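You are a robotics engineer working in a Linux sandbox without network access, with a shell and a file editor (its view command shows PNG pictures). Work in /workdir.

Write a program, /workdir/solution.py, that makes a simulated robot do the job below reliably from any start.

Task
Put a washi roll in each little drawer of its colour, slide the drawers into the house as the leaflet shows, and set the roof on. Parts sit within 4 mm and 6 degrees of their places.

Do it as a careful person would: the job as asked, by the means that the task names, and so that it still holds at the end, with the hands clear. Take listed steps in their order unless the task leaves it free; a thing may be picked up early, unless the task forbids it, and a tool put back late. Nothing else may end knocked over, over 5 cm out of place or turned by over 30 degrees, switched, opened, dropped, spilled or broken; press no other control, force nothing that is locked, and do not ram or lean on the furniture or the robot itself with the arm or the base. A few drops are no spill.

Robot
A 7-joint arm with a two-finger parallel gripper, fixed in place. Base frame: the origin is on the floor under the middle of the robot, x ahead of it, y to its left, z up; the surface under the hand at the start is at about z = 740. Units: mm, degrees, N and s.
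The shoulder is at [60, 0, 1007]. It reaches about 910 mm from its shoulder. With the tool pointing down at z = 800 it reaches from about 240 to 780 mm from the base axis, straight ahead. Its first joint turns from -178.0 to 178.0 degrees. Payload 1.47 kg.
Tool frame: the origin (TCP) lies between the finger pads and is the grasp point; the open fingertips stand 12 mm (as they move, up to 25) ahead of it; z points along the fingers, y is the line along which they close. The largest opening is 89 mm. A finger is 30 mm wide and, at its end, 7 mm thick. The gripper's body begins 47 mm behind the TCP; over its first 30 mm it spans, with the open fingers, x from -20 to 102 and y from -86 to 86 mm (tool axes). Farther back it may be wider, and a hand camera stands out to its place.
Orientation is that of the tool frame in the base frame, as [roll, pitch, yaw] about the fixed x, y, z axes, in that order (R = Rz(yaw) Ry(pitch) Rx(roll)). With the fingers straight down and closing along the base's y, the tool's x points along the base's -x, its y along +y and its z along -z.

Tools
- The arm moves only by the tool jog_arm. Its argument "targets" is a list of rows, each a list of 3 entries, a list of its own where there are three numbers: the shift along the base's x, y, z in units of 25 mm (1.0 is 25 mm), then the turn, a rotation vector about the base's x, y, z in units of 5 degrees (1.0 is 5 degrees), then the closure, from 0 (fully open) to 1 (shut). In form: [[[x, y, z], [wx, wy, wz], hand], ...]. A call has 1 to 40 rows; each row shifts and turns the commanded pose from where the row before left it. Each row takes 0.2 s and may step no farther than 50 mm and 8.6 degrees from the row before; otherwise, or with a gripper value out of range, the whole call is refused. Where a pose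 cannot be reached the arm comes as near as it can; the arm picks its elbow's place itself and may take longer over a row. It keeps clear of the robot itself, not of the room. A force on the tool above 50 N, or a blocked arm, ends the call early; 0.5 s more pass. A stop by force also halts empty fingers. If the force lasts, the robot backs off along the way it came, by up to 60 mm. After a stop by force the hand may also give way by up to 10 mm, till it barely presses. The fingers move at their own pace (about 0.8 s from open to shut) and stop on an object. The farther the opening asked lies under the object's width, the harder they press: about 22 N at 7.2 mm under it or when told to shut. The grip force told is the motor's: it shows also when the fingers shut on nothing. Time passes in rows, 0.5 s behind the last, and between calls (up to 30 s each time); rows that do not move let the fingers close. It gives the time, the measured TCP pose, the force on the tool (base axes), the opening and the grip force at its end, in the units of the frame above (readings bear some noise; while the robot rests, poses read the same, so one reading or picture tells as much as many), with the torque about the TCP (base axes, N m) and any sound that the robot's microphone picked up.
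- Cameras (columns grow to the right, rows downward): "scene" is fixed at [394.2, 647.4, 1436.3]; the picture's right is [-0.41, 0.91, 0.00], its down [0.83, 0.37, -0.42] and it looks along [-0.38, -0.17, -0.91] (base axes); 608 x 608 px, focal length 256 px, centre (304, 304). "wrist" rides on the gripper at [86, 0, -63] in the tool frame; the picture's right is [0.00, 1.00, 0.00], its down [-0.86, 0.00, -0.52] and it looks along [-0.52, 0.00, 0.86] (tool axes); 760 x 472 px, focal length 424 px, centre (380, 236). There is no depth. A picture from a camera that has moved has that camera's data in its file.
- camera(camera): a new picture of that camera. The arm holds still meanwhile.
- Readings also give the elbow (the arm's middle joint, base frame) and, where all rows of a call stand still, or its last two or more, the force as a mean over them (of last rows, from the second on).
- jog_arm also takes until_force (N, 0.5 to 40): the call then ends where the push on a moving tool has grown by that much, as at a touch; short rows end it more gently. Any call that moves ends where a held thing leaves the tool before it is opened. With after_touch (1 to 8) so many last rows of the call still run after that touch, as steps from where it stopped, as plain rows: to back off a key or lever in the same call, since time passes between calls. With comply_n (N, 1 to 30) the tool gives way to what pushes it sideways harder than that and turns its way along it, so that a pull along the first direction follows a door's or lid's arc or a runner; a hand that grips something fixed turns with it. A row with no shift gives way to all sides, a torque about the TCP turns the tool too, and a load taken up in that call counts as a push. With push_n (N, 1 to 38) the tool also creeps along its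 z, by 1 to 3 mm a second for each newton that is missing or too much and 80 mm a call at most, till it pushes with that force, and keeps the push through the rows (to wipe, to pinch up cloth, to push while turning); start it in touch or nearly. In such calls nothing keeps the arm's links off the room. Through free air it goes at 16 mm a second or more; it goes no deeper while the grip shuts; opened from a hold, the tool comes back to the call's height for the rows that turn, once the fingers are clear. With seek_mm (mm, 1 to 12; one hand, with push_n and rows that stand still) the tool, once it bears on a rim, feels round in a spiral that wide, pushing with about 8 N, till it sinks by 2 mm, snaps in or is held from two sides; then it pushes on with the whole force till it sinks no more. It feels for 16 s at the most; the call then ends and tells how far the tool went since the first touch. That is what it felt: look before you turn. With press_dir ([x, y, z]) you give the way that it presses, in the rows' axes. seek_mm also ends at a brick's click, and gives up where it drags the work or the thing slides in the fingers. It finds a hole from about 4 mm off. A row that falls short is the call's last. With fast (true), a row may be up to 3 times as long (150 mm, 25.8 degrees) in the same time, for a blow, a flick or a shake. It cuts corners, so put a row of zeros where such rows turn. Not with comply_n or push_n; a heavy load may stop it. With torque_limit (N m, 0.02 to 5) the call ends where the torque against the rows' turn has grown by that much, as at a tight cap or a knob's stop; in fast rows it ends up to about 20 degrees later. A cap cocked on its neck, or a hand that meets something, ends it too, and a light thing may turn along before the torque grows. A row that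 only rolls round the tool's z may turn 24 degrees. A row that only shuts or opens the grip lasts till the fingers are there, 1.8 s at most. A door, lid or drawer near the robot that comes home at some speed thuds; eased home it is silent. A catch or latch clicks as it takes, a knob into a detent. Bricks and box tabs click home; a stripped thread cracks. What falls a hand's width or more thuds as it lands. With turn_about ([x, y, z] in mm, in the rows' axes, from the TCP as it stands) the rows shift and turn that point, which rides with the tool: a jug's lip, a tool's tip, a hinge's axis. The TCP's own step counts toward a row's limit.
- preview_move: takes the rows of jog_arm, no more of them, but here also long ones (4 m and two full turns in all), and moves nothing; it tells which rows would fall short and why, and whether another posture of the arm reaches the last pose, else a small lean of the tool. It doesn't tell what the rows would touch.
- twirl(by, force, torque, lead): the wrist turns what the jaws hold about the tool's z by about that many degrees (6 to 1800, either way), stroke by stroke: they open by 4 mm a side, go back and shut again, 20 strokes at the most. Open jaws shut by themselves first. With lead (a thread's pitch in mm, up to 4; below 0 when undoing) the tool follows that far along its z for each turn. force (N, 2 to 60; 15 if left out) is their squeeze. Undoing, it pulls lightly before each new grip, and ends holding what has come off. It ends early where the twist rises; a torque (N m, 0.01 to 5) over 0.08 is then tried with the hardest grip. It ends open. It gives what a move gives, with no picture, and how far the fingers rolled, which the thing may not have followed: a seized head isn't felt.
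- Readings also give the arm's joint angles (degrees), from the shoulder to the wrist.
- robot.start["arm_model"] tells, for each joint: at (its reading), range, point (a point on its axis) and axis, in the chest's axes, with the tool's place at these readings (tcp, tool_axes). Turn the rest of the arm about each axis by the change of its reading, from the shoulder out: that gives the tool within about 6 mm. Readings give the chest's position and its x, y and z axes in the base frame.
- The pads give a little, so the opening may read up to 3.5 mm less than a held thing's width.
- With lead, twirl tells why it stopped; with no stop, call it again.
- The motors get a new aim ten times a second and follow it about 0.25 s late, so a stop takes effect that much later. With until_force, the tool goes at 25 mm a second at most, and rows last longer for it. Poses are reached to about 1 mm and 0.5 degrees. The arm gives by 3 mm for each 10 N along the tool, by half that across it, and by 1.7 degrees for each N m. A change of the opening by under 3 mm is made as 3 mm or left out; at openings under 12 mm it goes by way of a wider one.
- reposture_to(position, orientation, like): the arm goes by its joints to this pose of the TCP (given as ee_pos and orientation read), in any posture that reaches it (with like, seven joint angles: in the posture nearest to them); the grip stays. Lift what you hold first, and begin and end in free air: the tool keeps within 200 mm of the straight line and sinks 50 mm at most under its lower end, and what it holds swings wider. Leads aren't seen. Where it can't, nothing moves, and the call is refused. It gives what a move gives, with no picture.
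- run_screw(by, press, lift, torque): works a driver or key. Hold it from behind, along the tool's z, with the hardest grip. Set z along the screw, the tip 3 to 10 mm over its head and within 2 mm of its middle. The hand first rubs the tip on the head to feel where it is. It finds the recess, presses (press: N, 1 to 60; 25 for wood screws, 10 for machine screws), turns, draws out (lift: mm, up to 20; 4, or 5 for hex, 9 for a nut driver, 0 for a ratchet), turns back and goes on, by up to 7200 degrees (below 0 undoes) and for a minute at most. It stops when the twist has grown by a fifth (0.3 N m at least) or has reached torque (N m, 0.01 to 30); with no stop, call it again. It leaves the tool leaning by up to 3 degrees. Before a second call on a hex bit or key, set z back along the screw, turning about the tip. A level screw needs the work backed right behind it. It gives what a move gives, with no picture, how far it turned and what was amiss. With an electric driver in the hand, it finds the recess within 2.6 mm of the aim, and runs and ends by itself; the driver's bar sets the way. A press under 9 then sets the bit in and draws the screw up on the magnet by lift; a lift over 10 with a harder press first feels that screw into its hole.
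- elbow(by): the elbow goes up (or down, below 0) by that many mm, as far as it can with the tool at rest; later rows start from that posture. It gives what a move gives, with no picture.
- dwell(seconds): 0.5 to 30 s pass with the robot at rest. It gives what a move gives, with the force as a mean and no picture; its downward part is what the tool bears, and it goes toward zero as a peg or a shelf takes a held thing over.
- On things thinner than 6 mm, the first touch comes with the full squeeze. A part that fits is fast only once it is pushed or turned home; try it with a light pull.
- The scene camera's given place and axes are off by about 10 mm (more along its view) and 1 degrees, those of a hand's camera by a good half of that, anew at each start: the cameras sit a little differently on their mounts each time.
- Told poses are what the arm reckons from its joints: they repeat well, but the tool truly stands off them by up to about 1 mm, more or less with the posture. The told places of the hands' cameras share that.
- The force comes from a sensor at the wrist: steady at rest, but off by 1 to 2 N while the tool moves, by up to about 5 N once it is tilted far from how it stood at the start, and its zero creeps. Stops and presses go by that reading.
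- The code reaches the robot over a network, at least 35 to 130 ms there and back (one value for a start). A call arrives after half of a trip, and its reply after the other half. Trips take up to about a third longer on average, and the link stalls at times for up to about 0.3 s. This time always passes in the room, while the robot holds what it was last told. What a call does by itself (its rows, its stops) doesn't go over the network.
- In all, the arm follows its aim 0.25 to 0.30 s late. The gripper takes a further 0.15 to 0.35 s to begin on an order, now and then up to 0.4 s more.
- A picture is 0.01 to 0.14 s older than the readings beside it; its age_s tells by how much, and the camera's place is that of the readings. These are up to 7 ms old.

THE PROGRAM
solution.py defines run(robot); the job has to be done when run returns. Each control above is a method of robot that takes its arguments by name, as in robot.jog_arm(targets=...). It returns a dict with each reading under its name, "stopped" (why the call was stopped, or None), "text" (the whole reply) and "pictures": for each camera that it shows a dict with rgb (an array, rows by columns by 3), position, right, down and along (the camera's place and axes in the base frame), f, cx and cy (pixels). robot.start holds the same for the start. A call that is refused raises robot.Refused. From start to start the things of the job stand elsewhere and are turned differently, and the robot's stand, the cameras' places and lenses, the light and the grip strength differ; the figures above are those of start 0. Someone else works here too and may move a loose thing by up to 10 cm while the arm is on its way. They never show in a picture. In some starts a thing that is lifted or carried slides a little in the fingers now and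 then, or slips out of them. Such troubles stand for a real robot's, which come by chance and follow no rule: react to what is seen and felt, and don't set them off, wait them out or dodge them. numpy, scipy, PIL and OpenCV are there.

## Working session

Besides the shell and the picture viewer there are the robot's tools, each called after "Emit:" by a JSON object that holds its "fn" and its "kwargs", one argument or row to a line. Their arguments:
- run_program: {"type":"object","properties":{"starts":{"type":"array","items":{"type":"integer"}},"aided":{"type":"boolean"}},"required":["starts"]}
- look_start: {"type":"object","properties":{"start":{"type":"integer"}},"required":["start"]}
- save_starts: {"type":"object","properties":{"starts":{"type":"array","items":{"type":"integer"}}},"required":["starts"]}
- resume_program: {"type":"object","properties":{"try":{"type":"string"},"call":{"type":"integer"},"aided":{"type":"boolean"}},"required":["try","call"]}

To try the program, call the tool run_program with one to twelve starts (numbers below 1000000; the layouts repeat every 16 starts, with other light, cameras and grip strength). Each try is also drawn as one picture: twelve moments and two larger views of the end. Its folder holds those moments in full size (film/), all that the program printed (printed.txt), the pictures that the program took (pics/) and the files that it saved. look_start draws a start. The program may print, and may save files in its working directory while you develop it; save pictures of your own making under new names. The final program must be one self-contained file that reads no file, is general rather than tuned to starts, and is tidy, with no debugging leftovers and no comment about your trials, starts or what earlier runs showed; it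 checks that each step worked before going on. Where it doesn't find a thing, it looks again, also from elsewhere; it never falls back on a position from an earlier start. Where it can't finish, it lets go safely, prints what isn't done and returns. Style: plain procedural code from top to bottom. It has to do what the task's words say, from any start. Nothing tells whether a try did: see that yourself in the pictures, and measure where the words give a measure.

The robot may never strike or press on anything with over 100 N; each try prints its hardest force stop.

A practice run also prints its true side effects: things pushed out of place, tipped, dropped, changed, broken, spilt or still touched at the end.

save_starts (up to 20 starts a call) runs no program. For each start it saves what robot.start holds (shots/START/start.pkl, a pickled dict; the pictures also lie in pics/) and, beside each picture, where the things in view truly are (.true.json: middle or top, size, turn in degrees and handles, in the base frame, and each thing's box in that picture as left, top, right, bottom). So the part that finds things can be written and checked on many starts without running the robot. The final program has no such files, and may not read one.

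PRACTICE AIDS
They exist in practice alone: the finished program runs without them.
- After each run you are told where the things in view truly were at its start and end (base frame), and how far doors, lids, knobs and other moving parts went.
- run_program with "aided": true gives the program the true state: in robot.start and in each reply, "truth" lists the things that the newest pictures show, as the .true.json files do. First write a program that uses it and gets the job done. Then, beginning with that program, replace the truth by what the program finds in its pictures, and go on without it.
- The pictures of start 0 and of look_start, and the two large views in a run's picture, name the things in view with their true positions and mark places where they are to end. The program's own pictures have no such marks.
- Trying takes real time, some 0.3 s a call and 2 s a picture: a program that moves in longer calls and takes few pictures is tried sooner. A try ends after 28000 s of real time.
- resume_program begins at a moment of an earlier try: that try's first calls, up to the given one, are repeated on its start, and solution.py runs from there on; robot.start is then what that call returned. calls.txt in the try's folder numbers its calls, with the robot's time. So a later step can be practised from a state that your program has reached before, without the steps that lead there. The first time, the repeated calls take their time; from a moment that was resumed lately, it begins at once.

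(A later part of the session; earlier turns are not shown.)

```bash
cd /workdir/dev && cat p3_find.py
```

```text
# ---------------------------------------------------------------- finding the parts

SEARCH = {"roll": (3, [0]), "drawer": (4, range(0, 180, 12)), "roof": (6, range(0, 180, 8)),
          "house": (7, range(0, 180, 9)), "leaflet": (16, range(-130, -49, 5))}
SPREAD = {"roll": (3, 3, 2, 8, 8, 0.01), "drawer": (3, 3, 2, 4, 4, 5), "roof": (4, 4, 2, 2, 2, 4),
          "house": (4, 4, 0.6, 0.1, 0.1, 3)}
UNCALIBRATED = (15, 15, 15, 1.5, 1.5, 5)


def coloured(view, colour):
    """A mask of the pixels that have this colour."""
    red, blue = (view["log"][..., k] - view["log"][..., 1] for k in (0, 2))
    if colour == "teal":
        return red < -0.35
    if colour == "yellow":
        return (blue < -0.45) & (red < 0.5)
    if colour == "pink":
        return (red + blue > 0.2) & (red < 0.7)
    if colour == "red":
        return red > 0.7
    return (blue > -0.2) & (np.abs(red) < 0.12) & (view["rgb"][..., 2] > 140)


def boxes_but(things, *left_out):
    return np.concatenate([NO_BOXES] + [boxes_of(t) for t in things
                                        if t["pose"] is not None and all(t is not other for other in left_out)])


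def outline_scores(view, thing, places, yaws, margin):
    """How well the thing's outline stands out when it is set upright at each place and yaw."""
    rows = EDGES[thing["kind"], thing["colour"]]
    rows = rows[rows[:, 4].any(1)][::2]
    outward = rows[:, 2] + rows[:, 3] - 0.5 * rows[:, 1]
    outward *= margin / norm(outward, axis=1, keepdims=True)
    scores = []
    for yaw in yaws:
        spin = turn(yaw * Z)
        points, face, beyond, out = (at(spin, v) for v in (rows[:, 0], rows[:, 2], rows[:, 3], outward))
        eye = view["pose"][:3, 3] - places
        outline = (eye @ face.T > (points * face).sum(1)) & (eye @ beyond.T < (points * beyond).sum(1))
        which, row = np.nonzero(outline)
        inside, outside = (pixels(view, places[which] + points[row] + k * out[row]) for k in (-1, 1))
        shown = in_picture(view, inside) & in_picture(view, outside)
        contrast = ((sample(view["log"], inside) - sample(view["log"], outside)) * rows[row, 4]).sum(1)
        scores.append(np.bincount(which, shown * np.clip(contrast / 0.22 - 0.15, 0, 1), len(places))
                      / np.bincount(which, shown + 0.25, len(places)).clip(1))
    return np.array(scores)


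def places_to_try(view, thing, others, step):
    """Places on the table where the picture has the thing's colour and no known thing hides it."""
    eye, level = view["pose"][:3, 3], TABLE + (0 if thing["kind"] in ("house", "leaflet") else 5)
    span = np.arange(-560, 561, step)
    places = np.array(np.meshgrid(eye[0] + span, eye[1] + span, level)).reshape(3, -1).T
    places = places[np.abs(norm(places[:, :2] - SHOULDER[:2], axis=1) - 550) < 400]
    probes = places + {"roll": 12, "drawer": 15, "roof": 35, "house": 95, "leaflet": 20}[thing["kind"]] * Z
    mask = coloured(view, thing["colour"]).astype(np.float32)
    width, share = {"roll": (25, 0.02), "drawer": (15, 0.3), "leaflet": (41, 0.05)}.get(thing["kind"], (21, 0.8))
    keep = sample(cv2.blur(mask, (width, width)), pixels(view, probes)) > share
    if thing["kind"] == "roll":
        ring = probes[:, None] + circle(12, 0)[::4]
        keep = sample(mask, pixels(view, ring)).mean(1) > 0.45
    return places[keep][in_sight(view, probes[keep], others)]


def best_fit(view, thing, others, spread=None):
    """A fit from the thing's pose; where that fits poorly, one that reaches farther or starts leaning."""
    spread = spread or SPREAD[thing["kind"]]
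    if spread == UNCALIBRATED:
        return fit(view, thing, others, spread, (24, 20, 16, 12, 9, 7, 5, 3, 2))
    best = fit(view, thing, others, spread)
    if best["support"] < 0.7:
        best = max(best, fit(view, thing, others, spread, (16, 12, 9, 7, 5, 3, 2, 1.5)), key=lambda t: t["support"])
    lean = {"roll": 18, "drawer": 10}.get(thing["kind"])
    if lean and best["support"] < 0.85 and best["shown"] > 0.3:
        top = shift(2 * MIDDLE[thing["kind"]])
        upright = shift(at(best["pose"], top[:3, 3])) @ turn(yaw_of(best["pose"]) * Z)
        for axis in (X, Y, -X, -Y):
            trial = fit(view, dict(thing, pose=upright @ turn(lean * axis) @ inv(top)), others, spread)
            best = trial if trial["support"] > best["support"] + 0.03 else best
    return best


def search(view, thing, others, spread=None):
    """The best place for such a thing in the picture, or None."""
    step, yaws = SEARCH[thing["kind"]]
    yaws = np.array(yaws) + (bearing(view["pose"][:3, 3]) if thing["kind"] == "leaflet" else 0)
    places = places_to_try(view, thing, others, step)
    if len(places) == 0:
        return None
    scores = outline_scores(view, thing, places, yaws, 0.8 * step)
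    for _ in range(6 if thing["kind"] == "house" else 3):
        yaw, place = np.unravel_index(scores.argmax(), scores.shape)
        if scores[yaw, place] < 0.3:
            return None
        near = places[place] + np.array(list(itertools.product(range(-3, 4), range(-3, 4), [0]))) * step / 3
        finer = yaws[yaw] + np.ptp(yaws) / len(yaws) * np.linspace(-1, 1, 7)
        k, n = np.unravel_index(outline_scores(view, thing, near, finer, 0.45 * step).argmax(), (7, 49))
        found = max((best_fit(view, dict(thing, pose=shift(near[n]) @ turn((finer[k] + end) * Z)), others, spread)
                     for end in ((0, 180) if thing["kind"] == "house" else (0,))), key=lambda t: t["support"])
        if found["support"] > 0.65 and found["shown"] > (0.35 if thing["kind"] == "leaflet" else 0.5):
            return found
        scores[:, norm(places - places[place], axis=1) < 5 * step] = 0
    return None


def knob_contrast(view, pose, others):
    """How much a knob stands out at this end of a drawer, or None if its place is hidden."""
    spots = [at(pose, [[x + dx, y, 13] for dx in (-3, -1, 1, 3) for y in (-34, -32, -30)]) for x in (0, -13, 13)]
    if not in_sight(view, spots[0], np.concatenate([pose @ BOXES["drawer"][:1], others])).all():
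        return None
    knob, left, right = (sample(view["rgb"], pixels(view, points)) for points in spots)
    wooden = np.mean((knob[:, 0] > 1.08 * knob[:, 1]) & (knob[:, 1] > 1.1 * knob[:, 2]) & (knob[:, 1] < 2 * knob[:, 2]))
    return wooden * min(norm(knob - side.mean(0), axis=1).mean() for side in (left, right))


def face_knob_forward(view, drawer, others):
    """Weighs up which end has the knob, and turns the drawer's pose round if it is the other."""
    weight = (150 / norm(middle(drawer) - view["pose"][:3, 3])) ** 2
    for sign, end in ((1, np.eye(4)), (-1, turn(180 * Z))):
        contrast = knob_contrast(view, drawer["pose"] @ end, others)
        if contrast is not None:
            drawer["knob"] += sign * weight * (min(contrast, 40) - 14)
    if drawer["knob"] < 0:
        drawer["pose"], drawer["knob"] = drawer["pose"] @ turn(180 * Z), -drawer["knob"]


def still_there(view, thing, others):
    """Whether the thing's colour shows where it was last seen."""
    kind = thing["kind"]
    probes = at(thing["pose"], circle({"roll": 12.5}.get(kind, 16), {"house": 95}.get(kind, 2 * MIDDLE[kind][2])))
    probes = probes[in_sight(view, probes, others)]
    return len(probes) < 16 or sample(coloured(view, thing["colour"]).astype(np.float32), pixels(view, probes)).mean() > 0.7


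def follow(things):
    """Moves the things that are held or lie in others along with what bears them."""
    for thing in things:
        if thing["parent"] is not None:
            thing["pose"] = None if thing["parent"]["pose"] is None else thing["parent"]["pose"] @ thing["seat"]


def borne_by(things, bearer):
    direct = [thing for thing in things if thing["parent"] is bearer]
    return direct + [thing for one in direct for thing in borne_by(things, one)]


def attach(thing, parent, pose):
    thing.update(pose=pose, parent=parent, seat=None if parent is None else inv(parent["pose"]) @ pose)


def lose(thing, things):
    thing.update(last=thing["pose"], pose=None, parent=None, seen=False)
    follow(things)


def missing(things, kind, colour):
    return [t for t in things if (t["kind"], t["colour"]) == (kind, colour) and t["pose"] is None and t["parent"] is None]


def colour_at(view, points):
    """The colour that most of these points have in the picture, or None."""
    shares = [sample(coloured(view, colour).astype(np.float32), pixels(view, points)).mean() for colour in COLOURS]
    return COLOURS[np.argmax(shares)] if max(shares) > 0.5 else None


def look_into(view, drawer, things, others):
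    """Checks whether a roll lies flat in the drawer, going by its white core."""
    walls, known = np.concatenate([drawer["pose"] @ WALLS, others]), borne_by(things, drawer)
    if not in_sight(view, at(drawer["pose"], circle(11, 17)), walls).all():
        return
    cores = (fit(view, dict(drawer, kind="core", pose=drawer["pose"] @ shift(x, y, 2)), walls, (3, 3, 0.7, 2, 2, 0.01))
             for x in (0, -3, 3) for y in (0, -3.5, 3.5, -7, 7))
    core = next((core for core in cores if core["support"] > 0.6), None)
    if core:
        for roll in known or missing(things, "roll", colour_at(view, at(core["pose"], circle(12.7, 15))))[:1]:
            attach(roll, drawer, core["pose"])
            roll["seen"] = True
    elif known and norm(middle(drawer) - view["pose"][:3, 3]) < 230:
        lose(known[0], things)


def check_thing(view, thing, things):
    """Measures a thing anew if the picture shows it well, or counts it as lost if it is gone."""
    others = boxes_but(things, thing, *[t for t in borne_by(things, thing) if t["kind"] == "roll"])
    agreed, shown = support(view, thing, others)
    distance = norm(middle(thing) - view["pose"][:3, 3])
    if shown < 0.3 or distance > 600:
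        return
    if agreed > 0.6 and (shown < 0.5 or distance > 1.4 * thing["distance"]):
        thing["seen"] = True
        return
    fitted = best_fit(view, thing, others)
    if fitted["support"] > 0.62 and fitted["shown"] > 0.3:
        thing.update(pose=fitted["pose"], seen=True, distance=distance)
        follow(things)
    elif not still_there(view, thing, others) or (shown > 0.6 and distance < 250):
        lose(thing, things)


def seek_missing(view, things, kind, colour):
    """Searches the picture for the things of this sort whose places aren't known."""
    while wanted := missing(things, kind, colour):
        found = search(view, wanted[0], boxes_but(things))
        if found is None or any(t["pose"] is not None and norm(middle(t) - middle(found)) < 22 for t in things):
            return
        thing = min(wanted, key=lambda t: 1e3 if t["last"] is None else norm(t["last"][:3, 3] - middle(found)))
        if thing["last"] is not None and thing["last"][:3, 1] @ found["pose"][:3, 1] < 0:
            found["pose"] = found["pose"] @ turn(180 * Z)
        thing.update(pose=found["pose"], seen=True, knob=0.0, distance=norm(middle(found) - view["pose"][:3, 3]))
        follow(things)


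def update_things(view, things):
    """Checks all loose things that the picture should show, and looks for those that are missing."""
    for thing in things[1:]:
        thing["seen"] = False
        if thing["parent"] is None and thing["pose"] is not None:
            check_thing(view, thing, things)
    for kind, colour in dict.fromkeys((t["kind"], t["colour"]) for t in things[1:]):
        seek_missing(view, things, kind, colour)
    for drawer in [t for t in things if t["kind"] == "drawer" and t["seen"]]:
        others = boxes_but(things, drawer, *borne_by(things, drawer))
        face_knob_forward(view, drawer, others)
        if borne_by(things, drawer) or any(missing(things, "roll", colour) for colour in COLOURS):
            look_into(view, drawer, things, others)
    follow(things)


def read_pattern(view, leaflet):
    """The drawers' colours in the leaflet's picture of the finished house, by row from the bottom
    and by column from the left, or None if they don't come out as three of each colour."""
    cells = list(itertools.product(range(3), range(3)))
    patches = at(leaflet["pose"] @ SHEET,
                 [[[-64.5 + 29.5 * column + dx, 40.5 + 14.7 * row - 5.6 * column - 0.19 * dx + dy, 0]
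                   for dx in (-10, -8, -6, 6, 8, 10) for dy in (-3, 0, 3)] for row, column in cells])
    shades = np.median(sample(view["log"], pixels(view, patches)), axis=1)
    keys = (shades - shades.mean(0)) @ np.transpose([TINT[colour] for colour in COLOURS])
    clear = keys.max(1).min() > 0.1 and in_sight(view, patches.reshape(-1, 3), NO_BOXES).all()
    if clear and list(np.bincount(keys.argmax(1))) == [3, 3, 3]:
        return {cell: COLOURS[k] for cell, k in zip(cells, keys.argmax(1))}
    return None


def list_things():
    names = [("leaflet", "cream"), ("house", "cream"), ("roof", "red")]
    names += [(kind, colour) for kind in ("drawer", "roll") for colour in COLOURS for _ in range(3)]
    return [{"kind": kind, "colour": colour, "pose": None, "last": None, "parent": None, "seat": None,
             "seen": False, "distance": np.inf, "knob": 0.0, "picks": 0, "moves": 0} for kind, colour in names]
```

```bash
cd /workdir/dev && cat p4_move.py p5_look.py
```

```text
# ---------------------------------------------------------------- moving the arm

CRUISE = 905.0
WIDEST = 88.8
DOWN = turn(180 * X)
LENS = np.array([86.4, 0.0, -62.6])
SIGHT = np.array([-0.518, 0.0, 0.856])
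TABLE_TOP = box(-1500, 1500, -1500, 1500, 600, TABLE)[None]
PALM = [box(-22, 22, -52, 52, -75, -47), box(-37, 37, -52, 52, -140, -75), box(-55, -25, -20, 20, -125, -75),
        box(68, 104, -18, 18, -90, -45), box(30, 85, -10, 10, -135, -85), box(-50, 50, -62, 62, -300, -140)]
FINGER_SEEN = ((0, 18, 7.7), (18, 45, 13.5), (45, 60, 28))
FINGER_FELT = ((0, 5, 10), (5, 12, 13.5), (12, 20, 17), (20, 45, 22), (45, 60, 28))
EASY_POSTURE = np.array([-26.0, 18, 31, 90, -10, 73, 6])


def tips_ahead(opening):
    """How far the fingertips stand ahead of the TCP; they swing forward as they close."""
    return np.sqrt(55 ** 2 - (opening / 2 - 9) ** 2) - 29.8


def finger_boxes(opening, shape=FINGER_SEEN):
    tip, pad = tips_ahead(opening), opening / 2
    finger = [box(-15, 15, pad, pad + thick, tip - end, tip - start) for start, end, thick in shape]
    finger.append(box(-15, 15, 0, pad + 42, -70, tip - 60))
    return np.array(finger + [turn(180 * Z) @ part for part in finger])


def hand_boxes(opening):
    return np.concatenate([PALM, finger_boxes(opening, FINGER_FELT)])


def gap(these, those):
    """The room between two sets of boxes, up to 50 mm; below zero they overlap."""
    apart = these[:, None, :3, 3] - those[None, :, :3, 3]
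    sizes = [norm(boxes[:, :3, :3], axis=(1, 2)) for boxes in (these, those)]
    i, j = np.nonzero(norm(apart, axis=2) < sizes[0][:, None] + sizes[1] + 50)
    a, b = these[i, :3, :3].swapaxes(1, 2), those[j, :3, :3].swapaxes(1, 2)
    axes = np.concatenate([a, b, np.cross(a[:, :, None], b[:, None]).reshape(-1, 9, 3)], axis=1)
    axes /= norm(axes, axis=2, keepdims=True) + 1e-9
    extent = np.abs(axes @ np.concatenate([a, b], axis=1).swapaxes(1, 2)).sum(2)
    return (np.abs((axes * apart[i, j][:, None]).sum(2)) - extent).max(1).min(initial=50)


def room(rig, pose, opening, *left_out):
    """The room that the hand, with what it holds, has from all other things at this pose."""
    held = borne_by(rig["things"], rig["hand"])
    load = inv(rig["hand"]["pose"]) @ boxes_but(held)
    return gap(pose @ np.concatenate([hand_boxes(opening), load]),
               np.concatenate([TABLE_TOP, boxes_but(rig["things"], *held, *left_out)]))


def reach_left(pose):
    """How much farther from the shoulder the wrist could be."""
    along = pose[:3, 2]
    flange = pose[:3, 3] - 247 * along - SHOULDER
    across = flange - (flange @ along) * along
    return 632 - norm(flange - 76 * across / norm(across))


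def require(condition, trouble):
    if not condition:
        raise RuntimeError(trouble)


def name_of(thing):
    return thing["kind"] if thing["colour"] not in COLOURS else f"{thing['colour']} {thing['kind']}"


def load_of(rig):
    return next((thing for thing in rig["things"] if thing["parent"] is rig["hand"]), None)


def gripping(rig):
    return rig["reply"]["grasp_force"] > 0.7 and rig["reply"]["opening"] > 5


def note(rig, reply):
    """Takes in the robot's readings. The arm stops up to half a millimetre off the pose that it was
    aimed at, so rows go on from that aim, unless the arm was stopped or fell short."""
    pose = shift(reply["ee_pos"])
    pose[:3, :3] = Rotation.from_euler("xyz", reply["orientation"], degrees=True).as_matrix()
    rig["reply"], rig["hand"]["pose"] = reply, pose
    if reply.get("stopped") or norm((pose - rig["aim"])[:3, 3]) > 3 or norm(turn_of(inv(pose) @ rig["aim"])) > 2:
        rig["aim"] = pose
    off = (rig["aim"] - pose)[:3, 3]
    rig["aim"] = shift(off.clip(-0.7, 0.7) - off) @ rig["aim"]
    follow(rig["things"])
    load = load_of(rig)
    if load and (not gripping(rig) or "left the tool" in str(reply["stopped"])):
        lose(load, rig["things"])
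        require(False, f"the {name_of(load)} slipped out of the fingers")


def rows_through(rig, poses):
    return [[list((b - a)[:3, 3] / 25), list(turn_of(b @ inv(a)) / 5), rig["closure"]]
            for a, b in zip([rig["aim"]] + poses, poses)]


def part_way(start, goal, share):
    return shift(share * (goal - start)[:3, 3]) @ start @ turn(share * turn_of(inv(start) @ goal))


def straight(start, goal, step):
    count = int(max(norm((goal - start)[:3, 3]), 5 * norm(turn_of(inv(start) @ goal))) / step) + 1
    return [part_way(start, goal, k / count) for k in range(1, count + 1)]


def pass_through(rig, poses, **limits):
    """Runs through the poses and comes to rest; false if the arm was stopped or fell short."""
    for first in range(0, len(poses), 37):
        part = poses[first:first + 37]
        reply = rig["robot"].jog_arm(targets=rows_through(rig, part + part[-1:] * 3), **limits)
        rig["aim"] = part[-1]
        note(rig, reply)
        if rig["reply"]["stopped"] or norm((rig["hand"]["pose"] - part[-1])[:3, 3]) > 6:
            return False
    return True


def glide(rig, *goals, step=20, **limits):
    """Moves on straight lines from goal to goal."""
    starts = (rig["aim"],) + goals
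    return pass_through(rig, [pose for a, b in zip(starts, goals) for pose in straight(a, b, step)], **limits)


def set_fingers(rig, opening):
    closure = 1 - float(np.clip(opening / WIDEST, 0, 1))
    if closure != rig["closure"]:
        rig["closure"] = closure
        pass_through(rig, [rig["aim"]] * 2)


def arm_coordinates(pose):
    """Radius, bearing and height of the tool, the roll of the wrist, and the tool's tilt in its own axes."""
    level = Rotation.from_matrix((pose @ DOWN)[:3, :3]).as_quat()
    yaw = np.degrees(2 * np.arctan2(level[2], level[3]))
    place = pose[:3, 3]
    return np.r_[radius(place), bearing(place), place[2], wrap(bearing(place) - yaw),
                 turn_of(DOWN @ turn(-yaw * Z) @ pose)[:2]]


def arm_pose(coordinates):
    """The pose at these coordinates, drawn in as far as it is out of reach."""
    r, angle, z, roll = coordinates[:4]
    pose = shift(polar(r, angle, z)) @ pointing_down(angle - roll) @ turn(np.r_[coordinates[4:], 0])
    while reach_left(pose) < 0 and r > 300:
        r -= 2
        pose[:3, 3] = polar(r, angle, z)
    return pose


def sweep(start, corners, step):
    """Closely spaced poses from the start along a line of arm coordinates."""
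    poses = [start]
    for a, b in zip(corners, corners[1:]):
        change = b - a
        length = max(norm([change[0], np.radians(change[1]) * max(a[0], b[0]), change[2]]),
                     4 * (abs(change[1] - change[3]) + norm(change[4:])))
        for u in np.linspace(0, 1, int(np.ceil(length / step - 0.01)) + 1)[1:]:
            poses += straight(poses[-1], arm_pose(a + u * change), 42)
    return poses[1:] or [start]


def over_table(rig, point, margin):
    return cv2.pointPolygonTest(rig["table"], (float(point[0]), float(point[1])), True) > margin


def detours(rig, start, end):
    """Ways past the house's corners that stay over the table, the shortest first."""
    corners = [corner for corner in at(rig["house"]["pose"], oblong(135, 105, 0)) if over_table(rig, corner, -15)]
    ways = [way for count in range(3) for way in itertools.permutations(corners, count)]
    return sorted(ways, key=lambda way: norm(np.diff([start, *way, end], axis=0)[:, :2], axis=1).sum())


def routes(rig, goal):
    """Ways to the goal, the best first. A load goes low and slowly, so that it falls softly if it
    slips. The tool is tilted little while it rolls, so that the wrist doesn't flip over."""
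    here, load = rig["hand"]["pose"], load_of(rig)
    step = 22 if load else 34
    start, end = arm_coordinates(here), arm_coordinates(goal)
    start[3] += 360 * round((rig["reply"]["joint angles"][6] - start[3]) / 360)
    rolls = sorted((roll for roll in end[3] + np.array([-360, 0, 360]) if abs(roll) < 192),
                   key=lambda roll: abs(roll - start[3]) + 20 * max(abs(roll) - 172, 0))
    if abs(rolls[0] - start[3]) < 25 and (norm((goal - here)[:3, 3]) < 130 or min(start[2], end[2]) > CRUISE):
        yield sweep(here, [start, np.r_[end[:3], rolls[0], end[4:]]], step)
    plans = [(CRUISE, (), r) for r in (None, 500, 420, 580)]
    if load and rig["house"]["pose"] is not None and (load is rig["roof"] or rig["roof"]["pose"] is not None):
        plans[:0] = [(TABLE + clear + start[2] - load["pose"][2, 3], way, None)
                     for clear in (42, 58) for way in detours(rig, here[:3, 3], goal[:3, 3])]
    for (height, way, r), end[3] in itertools.product(plans, rolls):
        legs = []
        for low in (start, end):
            high = np.r_[low[:2], height if load and height < CRUISE else max(low[2], height), low[3:]]
            upright = np.r_[r or low[0], high[1:4], low[4:] * min(1, 16 / (norm(low[4:]) + 1e-9))]
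            clear_of_mast = [np.r_[r, min(low[1], 95), high[2], np.clip(low[3], -150, 60), upright[4:]]] if r else []
            legs.append([low, high, upright] + clear_of_mast)
        between = [np.r_[radius(corner), bearing(corner), (legs[0][-1] * (1 - u) + legs[1][-1] * u)[2:]]
                   for corner, u in zip(way, np.linspace(0, 1, len(way) + 2)[1:])]
        yield sweep(here, legs[0] + between + legs[1][::-1], step)


def near_mast(pose, limit):
    return bearing(pose[:3, 3]) > 100 and radius(pose[:3, 3]) < limit


def head_for(rig, goals, down, patience):
    """Goes to the first of the goals to which there is a way that is clear of all known things and
    that the arm can follow, and from which it can go so far down. Gives that goal's number, or None
    if the arm falls short or has turned down more ways than there is patience for."""
    here, opening = rig["hand"]["pose"], rig["reply"]["opening"]
    for number, goal in enumerate(goals):
        if reach_left(goal) < 0 or room(rig, goal, opening) < 1.5:
            continue
        margin = min(8, room(rig, here, opening) - 1, room(rig, goal, opening) - 1)
        limit = min(420, radius(here[:3, 3]) - 10, radius(goal[:3, 3]) - 10)
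        clear = (poses for poses in routes(rig, goal)
                 if not any(near_mast(pose, limit) for pose in poses) and all(room(rig, pose, opening) > margin for pose in poses))
        for poses in itertools.islice(clear, 10):
            outline = poses[::-(len(poses) // 39 + 1)][::-1] + [raised(goal, -down)]
            if "every row" in rig["robot"].preview_move(targets=rows_through(rig, outline))["text"]:
                arrived = pass_through(rig, poses)
                require(not rig["reply"]["stopped"], "the arm was stopped on its way")
                rig["aim"] = part_way(rig["aim"], rig["hand"]["pose"], 0.25)
                return number if arrived else None
            patience -= 1
            if patience < 0:
                return None
    return None


def straighten(rig, limit):
    """Takes the arm to an easy posture if its shoulder has flipped over, or if its elbow has swung
    more than so many mm to the left, where it meets the camera's mast."""
    angle = bearing(rig["hand"]["pose"][:3, 3])
    left = at(turn(-angle * Z), rig["reply"]["elbow"] - SHOULDER)[1]
    if left < limit and abs(rig["reply"]["joint angles"][2]) < 100:
        return
    angle = np.clip(angle, -95, 95)
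    parked = arm_pose([560, angle, 1000, 0, 0, 0])
    if head_for(rig, [parked], 0, 20) is None:
        glide(rig, raised(rig["hand"]["pose"], parked[2, 3] - rig["hand"]["pose"][2, 3]))
    note(rig, rig["robot"].reposture_to(position=list(parked[:3, 3]), orientation=[180, 0, float(angle)],
                                        like=list(EASY_POSTURE + angle * np.eye(7)[0])))


def travel(rig, *goals, down=0):
    """Heads for the first goal that can be reached, if need be from an easier posture."""
    for attempt in range(4):
        if attempt == 2:
            straighten(rig, 0)
        number = head_for(rig, goals, down, 25 if attempt < 2 else 150)
        if number is not None or not any(reach_left(goal) > 0 for goal in goals):
            return number
    return None


def aimed_at(target, yaw, pitch, distance):
    """The tool's pose from which the camera sees the target in the middle of its picture."""
    return shift(target) @ pointing_down(yaw, pitch) @ shift(-LENS - distance * SIGHT)


# ---------------------------------------------------------------- looking round

def take_view(rig):
    tool, picture = rig["hand"]["pose"], rig["robot"].camera(camera="wrist")["pictures"]["wrist"]
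    fingers = tool @ finger_boxes(rig["reply"]["opening"] + (3.5 if gripping(rig) else 0))
    return make_view(picture, tool @ rig.setdefault("camera", inv(tool) @ camera_pose(picture)), rig["mount"], fingers)


def look(rig):
    view = take_view(rig)
    update_things(view, rig["things"])
    return view


def overview(rig, angles, pitches, r=530):
    """Takes the camera high over the table to each bearing, and there to each pitch."""
    for k, angle in enumerate(dict.fromkeys(np.clip(angles, -110, 108))):
        for pitch in pitches[::(-1) ** k]:
            if travel(rig, aimed_at(polar(r, angle, 1160), angle, pitch, 0)) is not None:
                yield angle


def read_leaflet(rig):
    """Looks for the leaflet, faces it and reads which colour goes where."""
    leaflet = rig["leaflet"]
    for _ in overview(rig, bearing(middle(rig["house"])) + np.array([5, 30, -20, 55, -45]), (70, 56)):
        found = search(take_view(rig), leaflet, NO_BOXES, UNCALIBRATED)
        for r in (530, 470) if found else ():
            place = polar(r, bearing(middle(found)), 1160)
            ahead = middle(found) - place
            pitch = np.degrees(np.arctan2(norm(ahead[:2]), -ahead[2])) + 26
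            if travel(rig, aimed_at(place, bearing(place), pitch, 0)) is not None:
                view = take_view(rig)
                faced = search(view, leaflet, NO_BOXES, UNCALIBRATED)
                pattern = faced and faced["shown"] > 0.6 and read_pattern(view, faced)
                if pattern:
                    leaflet["pose"] = faced["pose"]
                    return pattern
    return None


def find_house(rig):
    start = bearing(rig["hand"]["pose"][:3, 3])
    for _ in overview(rig, start + np.array([0, 35, 70, -35, -70, -105, 105]), (22, 45)):
        found = search(take_view(rig), rig["house"], NO_BOXES, UNCALIBRATED)
        if found:
            rig["house"]["pose"] = found["pose"]
            return True
    return False


def calibrate(rig):
    """Finds how the camera sits on its mount, and which side of the house is its front, from
    pictures of the house taken from all round."""
    house, views = rig["house"], []
    centre = middle(house)
    for roll, first_pitch in ((150, -15), (90, 20), (30, -15), (-30, 30), (-90, -15), (-150, 10)):
        poses = [aimed_at(centre, bearing(centre) - roll, pitch, 240) for pitch in range(first_pitch, 45, 10)]
        if travel(rig, *poses) is not None:
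            views.append(take_view(rig))
    found = [one for view in views if (one := search(view, house, NO_BOXES, UNCALIBRATED))]
    if len(views) < 4 or not found:
        return False
    centre, yaw = np.median([middle(one) for one in found], axis=0), yaw_of(max(found, key=lambda t: t["support"])["pose"])
    guesses = [shift(*centre[:2], TABLE) @ turn((yaw + end) * Z) for end in (0, 180)]
    mount, pose, agreed = max((fit_mount(views, dict(house, pose=guess), rig["mount"]) for guess in guesses),
                              key=lambda result: np.mean(result[2]))
    if min(agreed) < 0.5 or np.mean(agreed) < 0.76:
        return False
    rig["mount"], rig["middle"] = mount, bearing(centre)
    house.update(pose=pose, distance=240)
    return True


def survey(rig, wanted):
    """Looks over the table, from ever new places, till all these things are found."""
    for r, offset in ((530, 0), (440, 17), (600, -12)):
        for _ in overview(rig, rig["middle"] + offset + np.array([-38, 0, 35, 70]), (45, 15), r):
            look(rig)
            if all(thing["pose"] is not None for thing in wanted):
                return True
    return False


def look_at(rig, place, distance):
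    """Checks the things round a place from this far off."""
    poses = [aimed_at(place, bearing(place) + roll, pitch, distance) for roll in (0, 60, -60, 120) for pitch in (15, 25, 5, 35)]
    if travel(rig, *poses) is not None:
        look(rig)


def find(rig, thing):
    """Makes sure that the thing's place is known: looks round where it last was, then everywhere."""
    for distance in (330, 250, 430):
        if thing["pose"] is None and thing["last"] is not None:
            look_at(rig, np.r_[thing["last"][:2, 3], TABLE], distance)
    require(thing["pose"] is not None or survey(rig, [thing]), f"the {name_of(thing)} can't be found")


def learn_the_table(rig):
    """Finds the house, reads the leaflet, calibrates the camera and finds all the parts.
    The places where parts lie flat, and those between them, are kept for setting things aside."""
    things = rig["things"]
    if "middle" not in rig:
        require(find_house(rig), "the house can't be found")
        rig["pattern"] = rig["pattern"] or read_leaflet(rig)
        require(rig["pattern"], "the leaflet can't be read")
        require(calibrate(rig), "the pictures of the house don't agree")
    require(survey(rig, things), "not all the parts can be found")
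    flat = [t for t in things[3:] if lean_of(t["pose"]) < 6]
    rig["places"] = [(a["pose"] + b["pose"])[:3, 3] / 2 for a, b in itertools.combinations_with_replacement(flat, 2)
                     if a["kind"] == b["kind"]]
    rig["table"] = cv2.convexHull(np.float32([t["pose"][:2, 3] for t in things]))
```

```bash
cd /workdir/dev && cat p6_hand.py
```

```text
# ---------------------------------------------------------------- taking things and putting them down

HOVER = 65.0
SQUEEZE = {"roll": 8, "drawer": 3.5, "roof": 5, "house": 3.5}
RELEASE = {"roll": 8, "drawer": 5, "roof": 8}
HELD = {"roll": (1.5, 1.5, 1.5, 4, 4, 0.01), "drawer": (0.5, 0.5, 0.5, 1, 0.5, 0.5), "roof": (1.5, 1, 1.5, 1, 2, 1)}


def grasp_at(point, yaw, pitch, width, cost=0.0, slide=0.0, askew=0.0):
    """A grasp, with the fingertips' edge through the point of the thing: the tool's pose in the
    thing's frame, and the thing's in the tool's once the fingers have squared it up."""
    tool, square = (shift(point) @ pointing_down(yaw, pitch) @ turn(a * X) @ shift(slide, 0, -tips_ahead(width))
                    for a in (askew, 0))
    return {"tool": tool, "seat": inv(square), "width": width, "cost": cost + abs(pitch) / 8 + abs(askew) / 2,
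            "span": width / np.cos(np.radians(askew)) + abs(askew) / 2}


ROLL_GRASPS = [grasp_at(7.5 * Z, yaw, pitch, 30, slide=slide) for yaw in range(0, 360, 15)
               for pitch, slide in ((0, 0), (12, 0), (-12, 0), (24, 5), (-24, -5), (34, 8))]
FRONT_GRASPS = [grasp_at((0, -22, 10), -90, pitch, 42, cost) for pitch, cost in ((-15, -4), (-8, -1.5), (0, 0))]
DRAWER_GRASPS = [grasp_at((x, y, 10 + abs(pitch) / 8), yaw + end, pitch, width, cost)
                 for x, y, yaw, width, cost in ((0, 0, 90, 42, 0), (0, -18, 90, 42, 1), (0, 18, 90, 42, 1),
                                                (-22.5, 0, 0, 50, 4), (22.5, 0, 0, 50, 4))
                 for end in (0, 180) for pitch in (0, 12, -12, 24)]
ROOF_GRASPS = [grasp_at(22 * Z, yaw, pitch, 57.2, askew=askew) for yaw in (0, 180)
               for pitch in (0, 10, -10, 20, -20, 30) for askew in (0, 5, -5, 10, -10, 15, -15)]
HOUSE_GRASPS = [grasp_at(83 * Z, yaw, pitch, 52.4) for yaw in (0, 180) for pitch in (0, 12, -12)]
GRASPS = {"roll": ROLL_GRASPS, "drawer": DRAWER_GRASPS, "roof": ROOF_GRASPS}


def awkwardness(rig, tool, opening, *left_out):
    """How ill the hand would stand at this pose and above it; infinite if it can't."""
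    reach = min(reach_left(tool), reach_left(raised(tool, HOVER)))
    lean = lean_of(tool @ DOWN)
    if reach < 2 or lean > 42:
        return np.inf
    free = gap(tool @ hand_boxes(opening), boxes_but(rig["things"], *left_out))
    if free < 1 or gap(tool @ hand_boxes(opening), TABLE_TOP) < 1.5:
        return np.inf
    roll = abs(arm_coordinates(tool)[3])
    return max(8 - free, 0) + lean / 10 + roll / 90 + max(roll - 150, 0) / 10 + max(15 - reach, 0) / 5


def easiest(rig, tools, opening, *left_out):
    ranked = sorted((awkwardness(rig, tool, opening, *left_out), k) for k, tool in enumerate(tools))
    return [tools[k] for ill, k in ranked if ill < np.inf]


def with_contents(rig, thing):
    return [thing] + borne_by(rig["things"], thing)


def rank_grasps(rig, thing, grasps, serves, *left_out):
    """The grasps that the hand has room for and that serve the purpose, the best first."""
    ranked, left_out = [], with_contents(rig, thing) + list(left_out)
    for grasp in grasps:
        ill, opening = min((awkwardness(rig, thing["pose"] @ grasp["tool"], grasp["span"] + spare, *left_out) + cost,
                            grasp["span"] + spare) for spare, cost in ((14, 0), (8, 1.5), (5, 4)))
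        if ill < np.inf:
            ranked.append(dict(grasp, cost=grasp["cost"] + ill, opening=opening))
    return list(itertools.islice((g for g in sorted(ranked, key=lambda g: g["cost"]) if serves(g["seat"])), 8))


def has_moved(thing, pose, by):
    return (thing["pose"] is None or norm(middle(thing) - middle(dict(thing, pose=pose))) > by
            or norm(turn_of(inv(pose) @ thing["pose"])) > 2 * by)


def let_go(rig, thing):
    """Opens the fingers a little and counts the thing as loose where it is."""
    attach(thing, None, thing["pose"])
    thing["distance"] = np.inf
    set_fingers(rig, rig["width"] + RELEASE[thing["kind"]])


def check_hold(rig, thing):
    """Takes a picture and measures in it how the held thing sits in the fingers.
    A drawer gives in the grip, so its model is narrowed to the opening."""
    view, spread = take_view(rig), np.array(HELD[thing["kind"]])
    squeezed = thing["kind"] == "drawer" and rig["width"] == 42
    squeeze = np.diag([min(rig["reply"]["opening"], 42) / 42 if squeezed else 1, 1, 1, 1])
    model = dict(thing, pose=thing["pose"] @ squeeze)
    held = fit(view, model, NO_BOXES, spread)
    if held["support"] < 0.8:
        tool = rig["hand"]["pose"] @ shift(0, 0, 15)
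        trials = [fit(view, dict(model, pose=tool @ turn(angle * Y) @ inv(tool) @ model["pose"]), NO_BOXES, 4 * spread)
                  for angle in (-12, -9, -6, -3, 3, 6, 9, 12)]
        trials.append(fit(view, model, NO_BOXES, 6 * spread, (24, 18, 12, 9, 7, 5, 3, 2, 1.5)))
        slid = max(trials, key=lambda trial: trial["support"])
        held = slid if slid["support"] > held["support"] + 0.03 else held
    require(held["support"] > 0.5, f"the {name_of(thing)} doesn't sit right in the fingers")
    attach(thing, rig["hand"], held["pose"] @ inv(squeeze))
    follow(rig["things"])
    update_things(view, rig["things"])
    return view


def grip(rig, thing, grasps, serves):
    """Closes the fingers on the thing, checking on the way down that it still lies there."""
    thing["picks"] += 1
    contents = len(with_contents(rig, thing))
    ranked = rank_grasps(rig, thing, grasps, serves)
    straighten(rig, 50)
    number = travel(rig, *[raised(thing["pose"] @ grasp["tool"], HOVER) for grasp in ranked], down=HOVER)
    require(number is not None, f"the {name_of(thing)} can't be taken as it lies")
    grasp = ranked[number]
    set_fingers(rig, grasp["opening"])
    for height in (30 if thing["kind"] in ("roll", "drawer") else HOVER, 0):
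        planned = thing["pose"]
        look(rig)
        require(thing["seen"] and not has_moved(thing, planned, 8), f"the {name_of(thing)} isn't where it was")
        require(len(with_contents(rig, thing)) == contents, f"the {name_of(thing)} doesn't hold what it should")
        tool = thing["pose"] @ grasp["tool"]
        require(awkwardness(rig, tool, grasp["opening"] - 2, *with_contents(rig, thing)) < np.inf, "something is in the way")
        require(glide(rig, raised(tool, height), step=10, until_force=6), "the fingers met something")
    rig["width"] = grasp["width"]
    set_fingers(rig, grasp["width"] - SQUEEZE[thing["kind"]])
    require(gripping(rig) and abs(rig["reply"]["opening"] - grasp["width"] + 1) < 3, f"the fingers missed the {name_of(thing)}")
    return grasp


def pick(rig, thing, grasps, serves):
    """Takes the thing, lifts it and measures how it sits."""
    grasp = grip(rig, thing, grasps, serves)
    attach(thing, rig["hand"], rig["hand"]["pose"] @ (grasp["seat"] if thing["kind"] == "roof" else
                                                     inv(rig["hand"]["pose"]) @ thing["pose"]))
    glide(rig, raised(rig["hand"]["pose"], 38), step=12)
    check_hold(rig, thing)


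def loose(rig, kind):
    return [thing for thing in rig["things"] if thing["kind"] == kind and thing["parent"] is None]


def forecourt(rig):
    """The space in front of the house that the hand needs to bring the drawers in."""
    return rig["house"]["pose"] @ box(-100, 100, -125, HOUSE_FACE, 0, HOUSE_TOP)[None]


def free_places(rig, thing):
    """Poses on the table, the nearest first, where the thing would stand free and handy."""
    taken = np.concatenate([boxes_but(rig["things"], *with_contents(rig, thing)), forecourt(rig)])
    places = sorted(rig["places"], key=lambda place: norm(place - thing["pose"][:3, 3]) + abs(radius(place) - 500))
    poses = (shift(place) @ turn((bearing(place) + yaw) * Z) for place in places for yaw in (0, 45, 135, 180))
    return list(itertools.islice((pose for pose in poses if gap(boxes_of(thing, pose), taken) > 24 and (
        thing["kind"] != "drawer" or awkwardness(rig, pose @ FRONT_GRASPS[0]["tool"], 56, *with_contents(rig, thing)) < 5)), 16))


def put_down(rig, thing):
    """Sets the held thing on a free place or, if none can be reached, straight down."""
    opening = rig["width"] + RELEASE[thing["kind"]]
    find(rig, rig["house"])
    for _ in range(3):
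        tools = easiest(rig, [pose @ inv(thing["seat"]) for pose in free_places(rig, thing)], opening, *with_contents(rig, thing))
        number = travel(rig, *[raised(tool, 40) for tool in tools], down=40)
        if number is None:
            break
        look(rig)
        if room(rig, raised(tools[number], 10), opening) > 0:
            break
    glide(rig, raised(rig["hand"]["pose"], TABLE - thing["pose"][2, 3]), step=8, until_force=3)
    let_go(rig, thing)
    glide(rig, raised(rig["hand"]["pose"], 50))
    look(rig)
    if not thing["seen"] and thing["pose"] is not None:
        lose(thing, rig["things"])


def make_room(rig, wanted, blockers=()):
    """Moves one thing to a free place: a blocker, or else a wanted thing or a neighbour of one."""
    apart = [(min(gap(boxes_of(thing), boxes_of(one)) for one in wanted), thing) for kind in GRASPS for thing in loose(rig, kind)]
    near = [thing for room_left, thing in sorted(apart, key=lambda pair: pair[0]) if room_left < 45]
    for thing in sorted(list(blockers) + near, key=lambda t: t["moves"]):
        places = free_places(rig, thing)

        def serves(seat):
            return easiest(rig, [pose @ inv(seat) for pose in places], 60, *with_contents(rig, thing))

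        if thing["moves"] < 3 and rank_grasps(rig, thing, GRASPS[thing["kind"]], serves):
            pick(rig, thing, GRASPS[thing["kind"]], serves)
            thing["moves"] += 1
            put_down(rig, thing)
            return
    require(False, f"there is no way to get at the {name_of(wanted[0])}")
```

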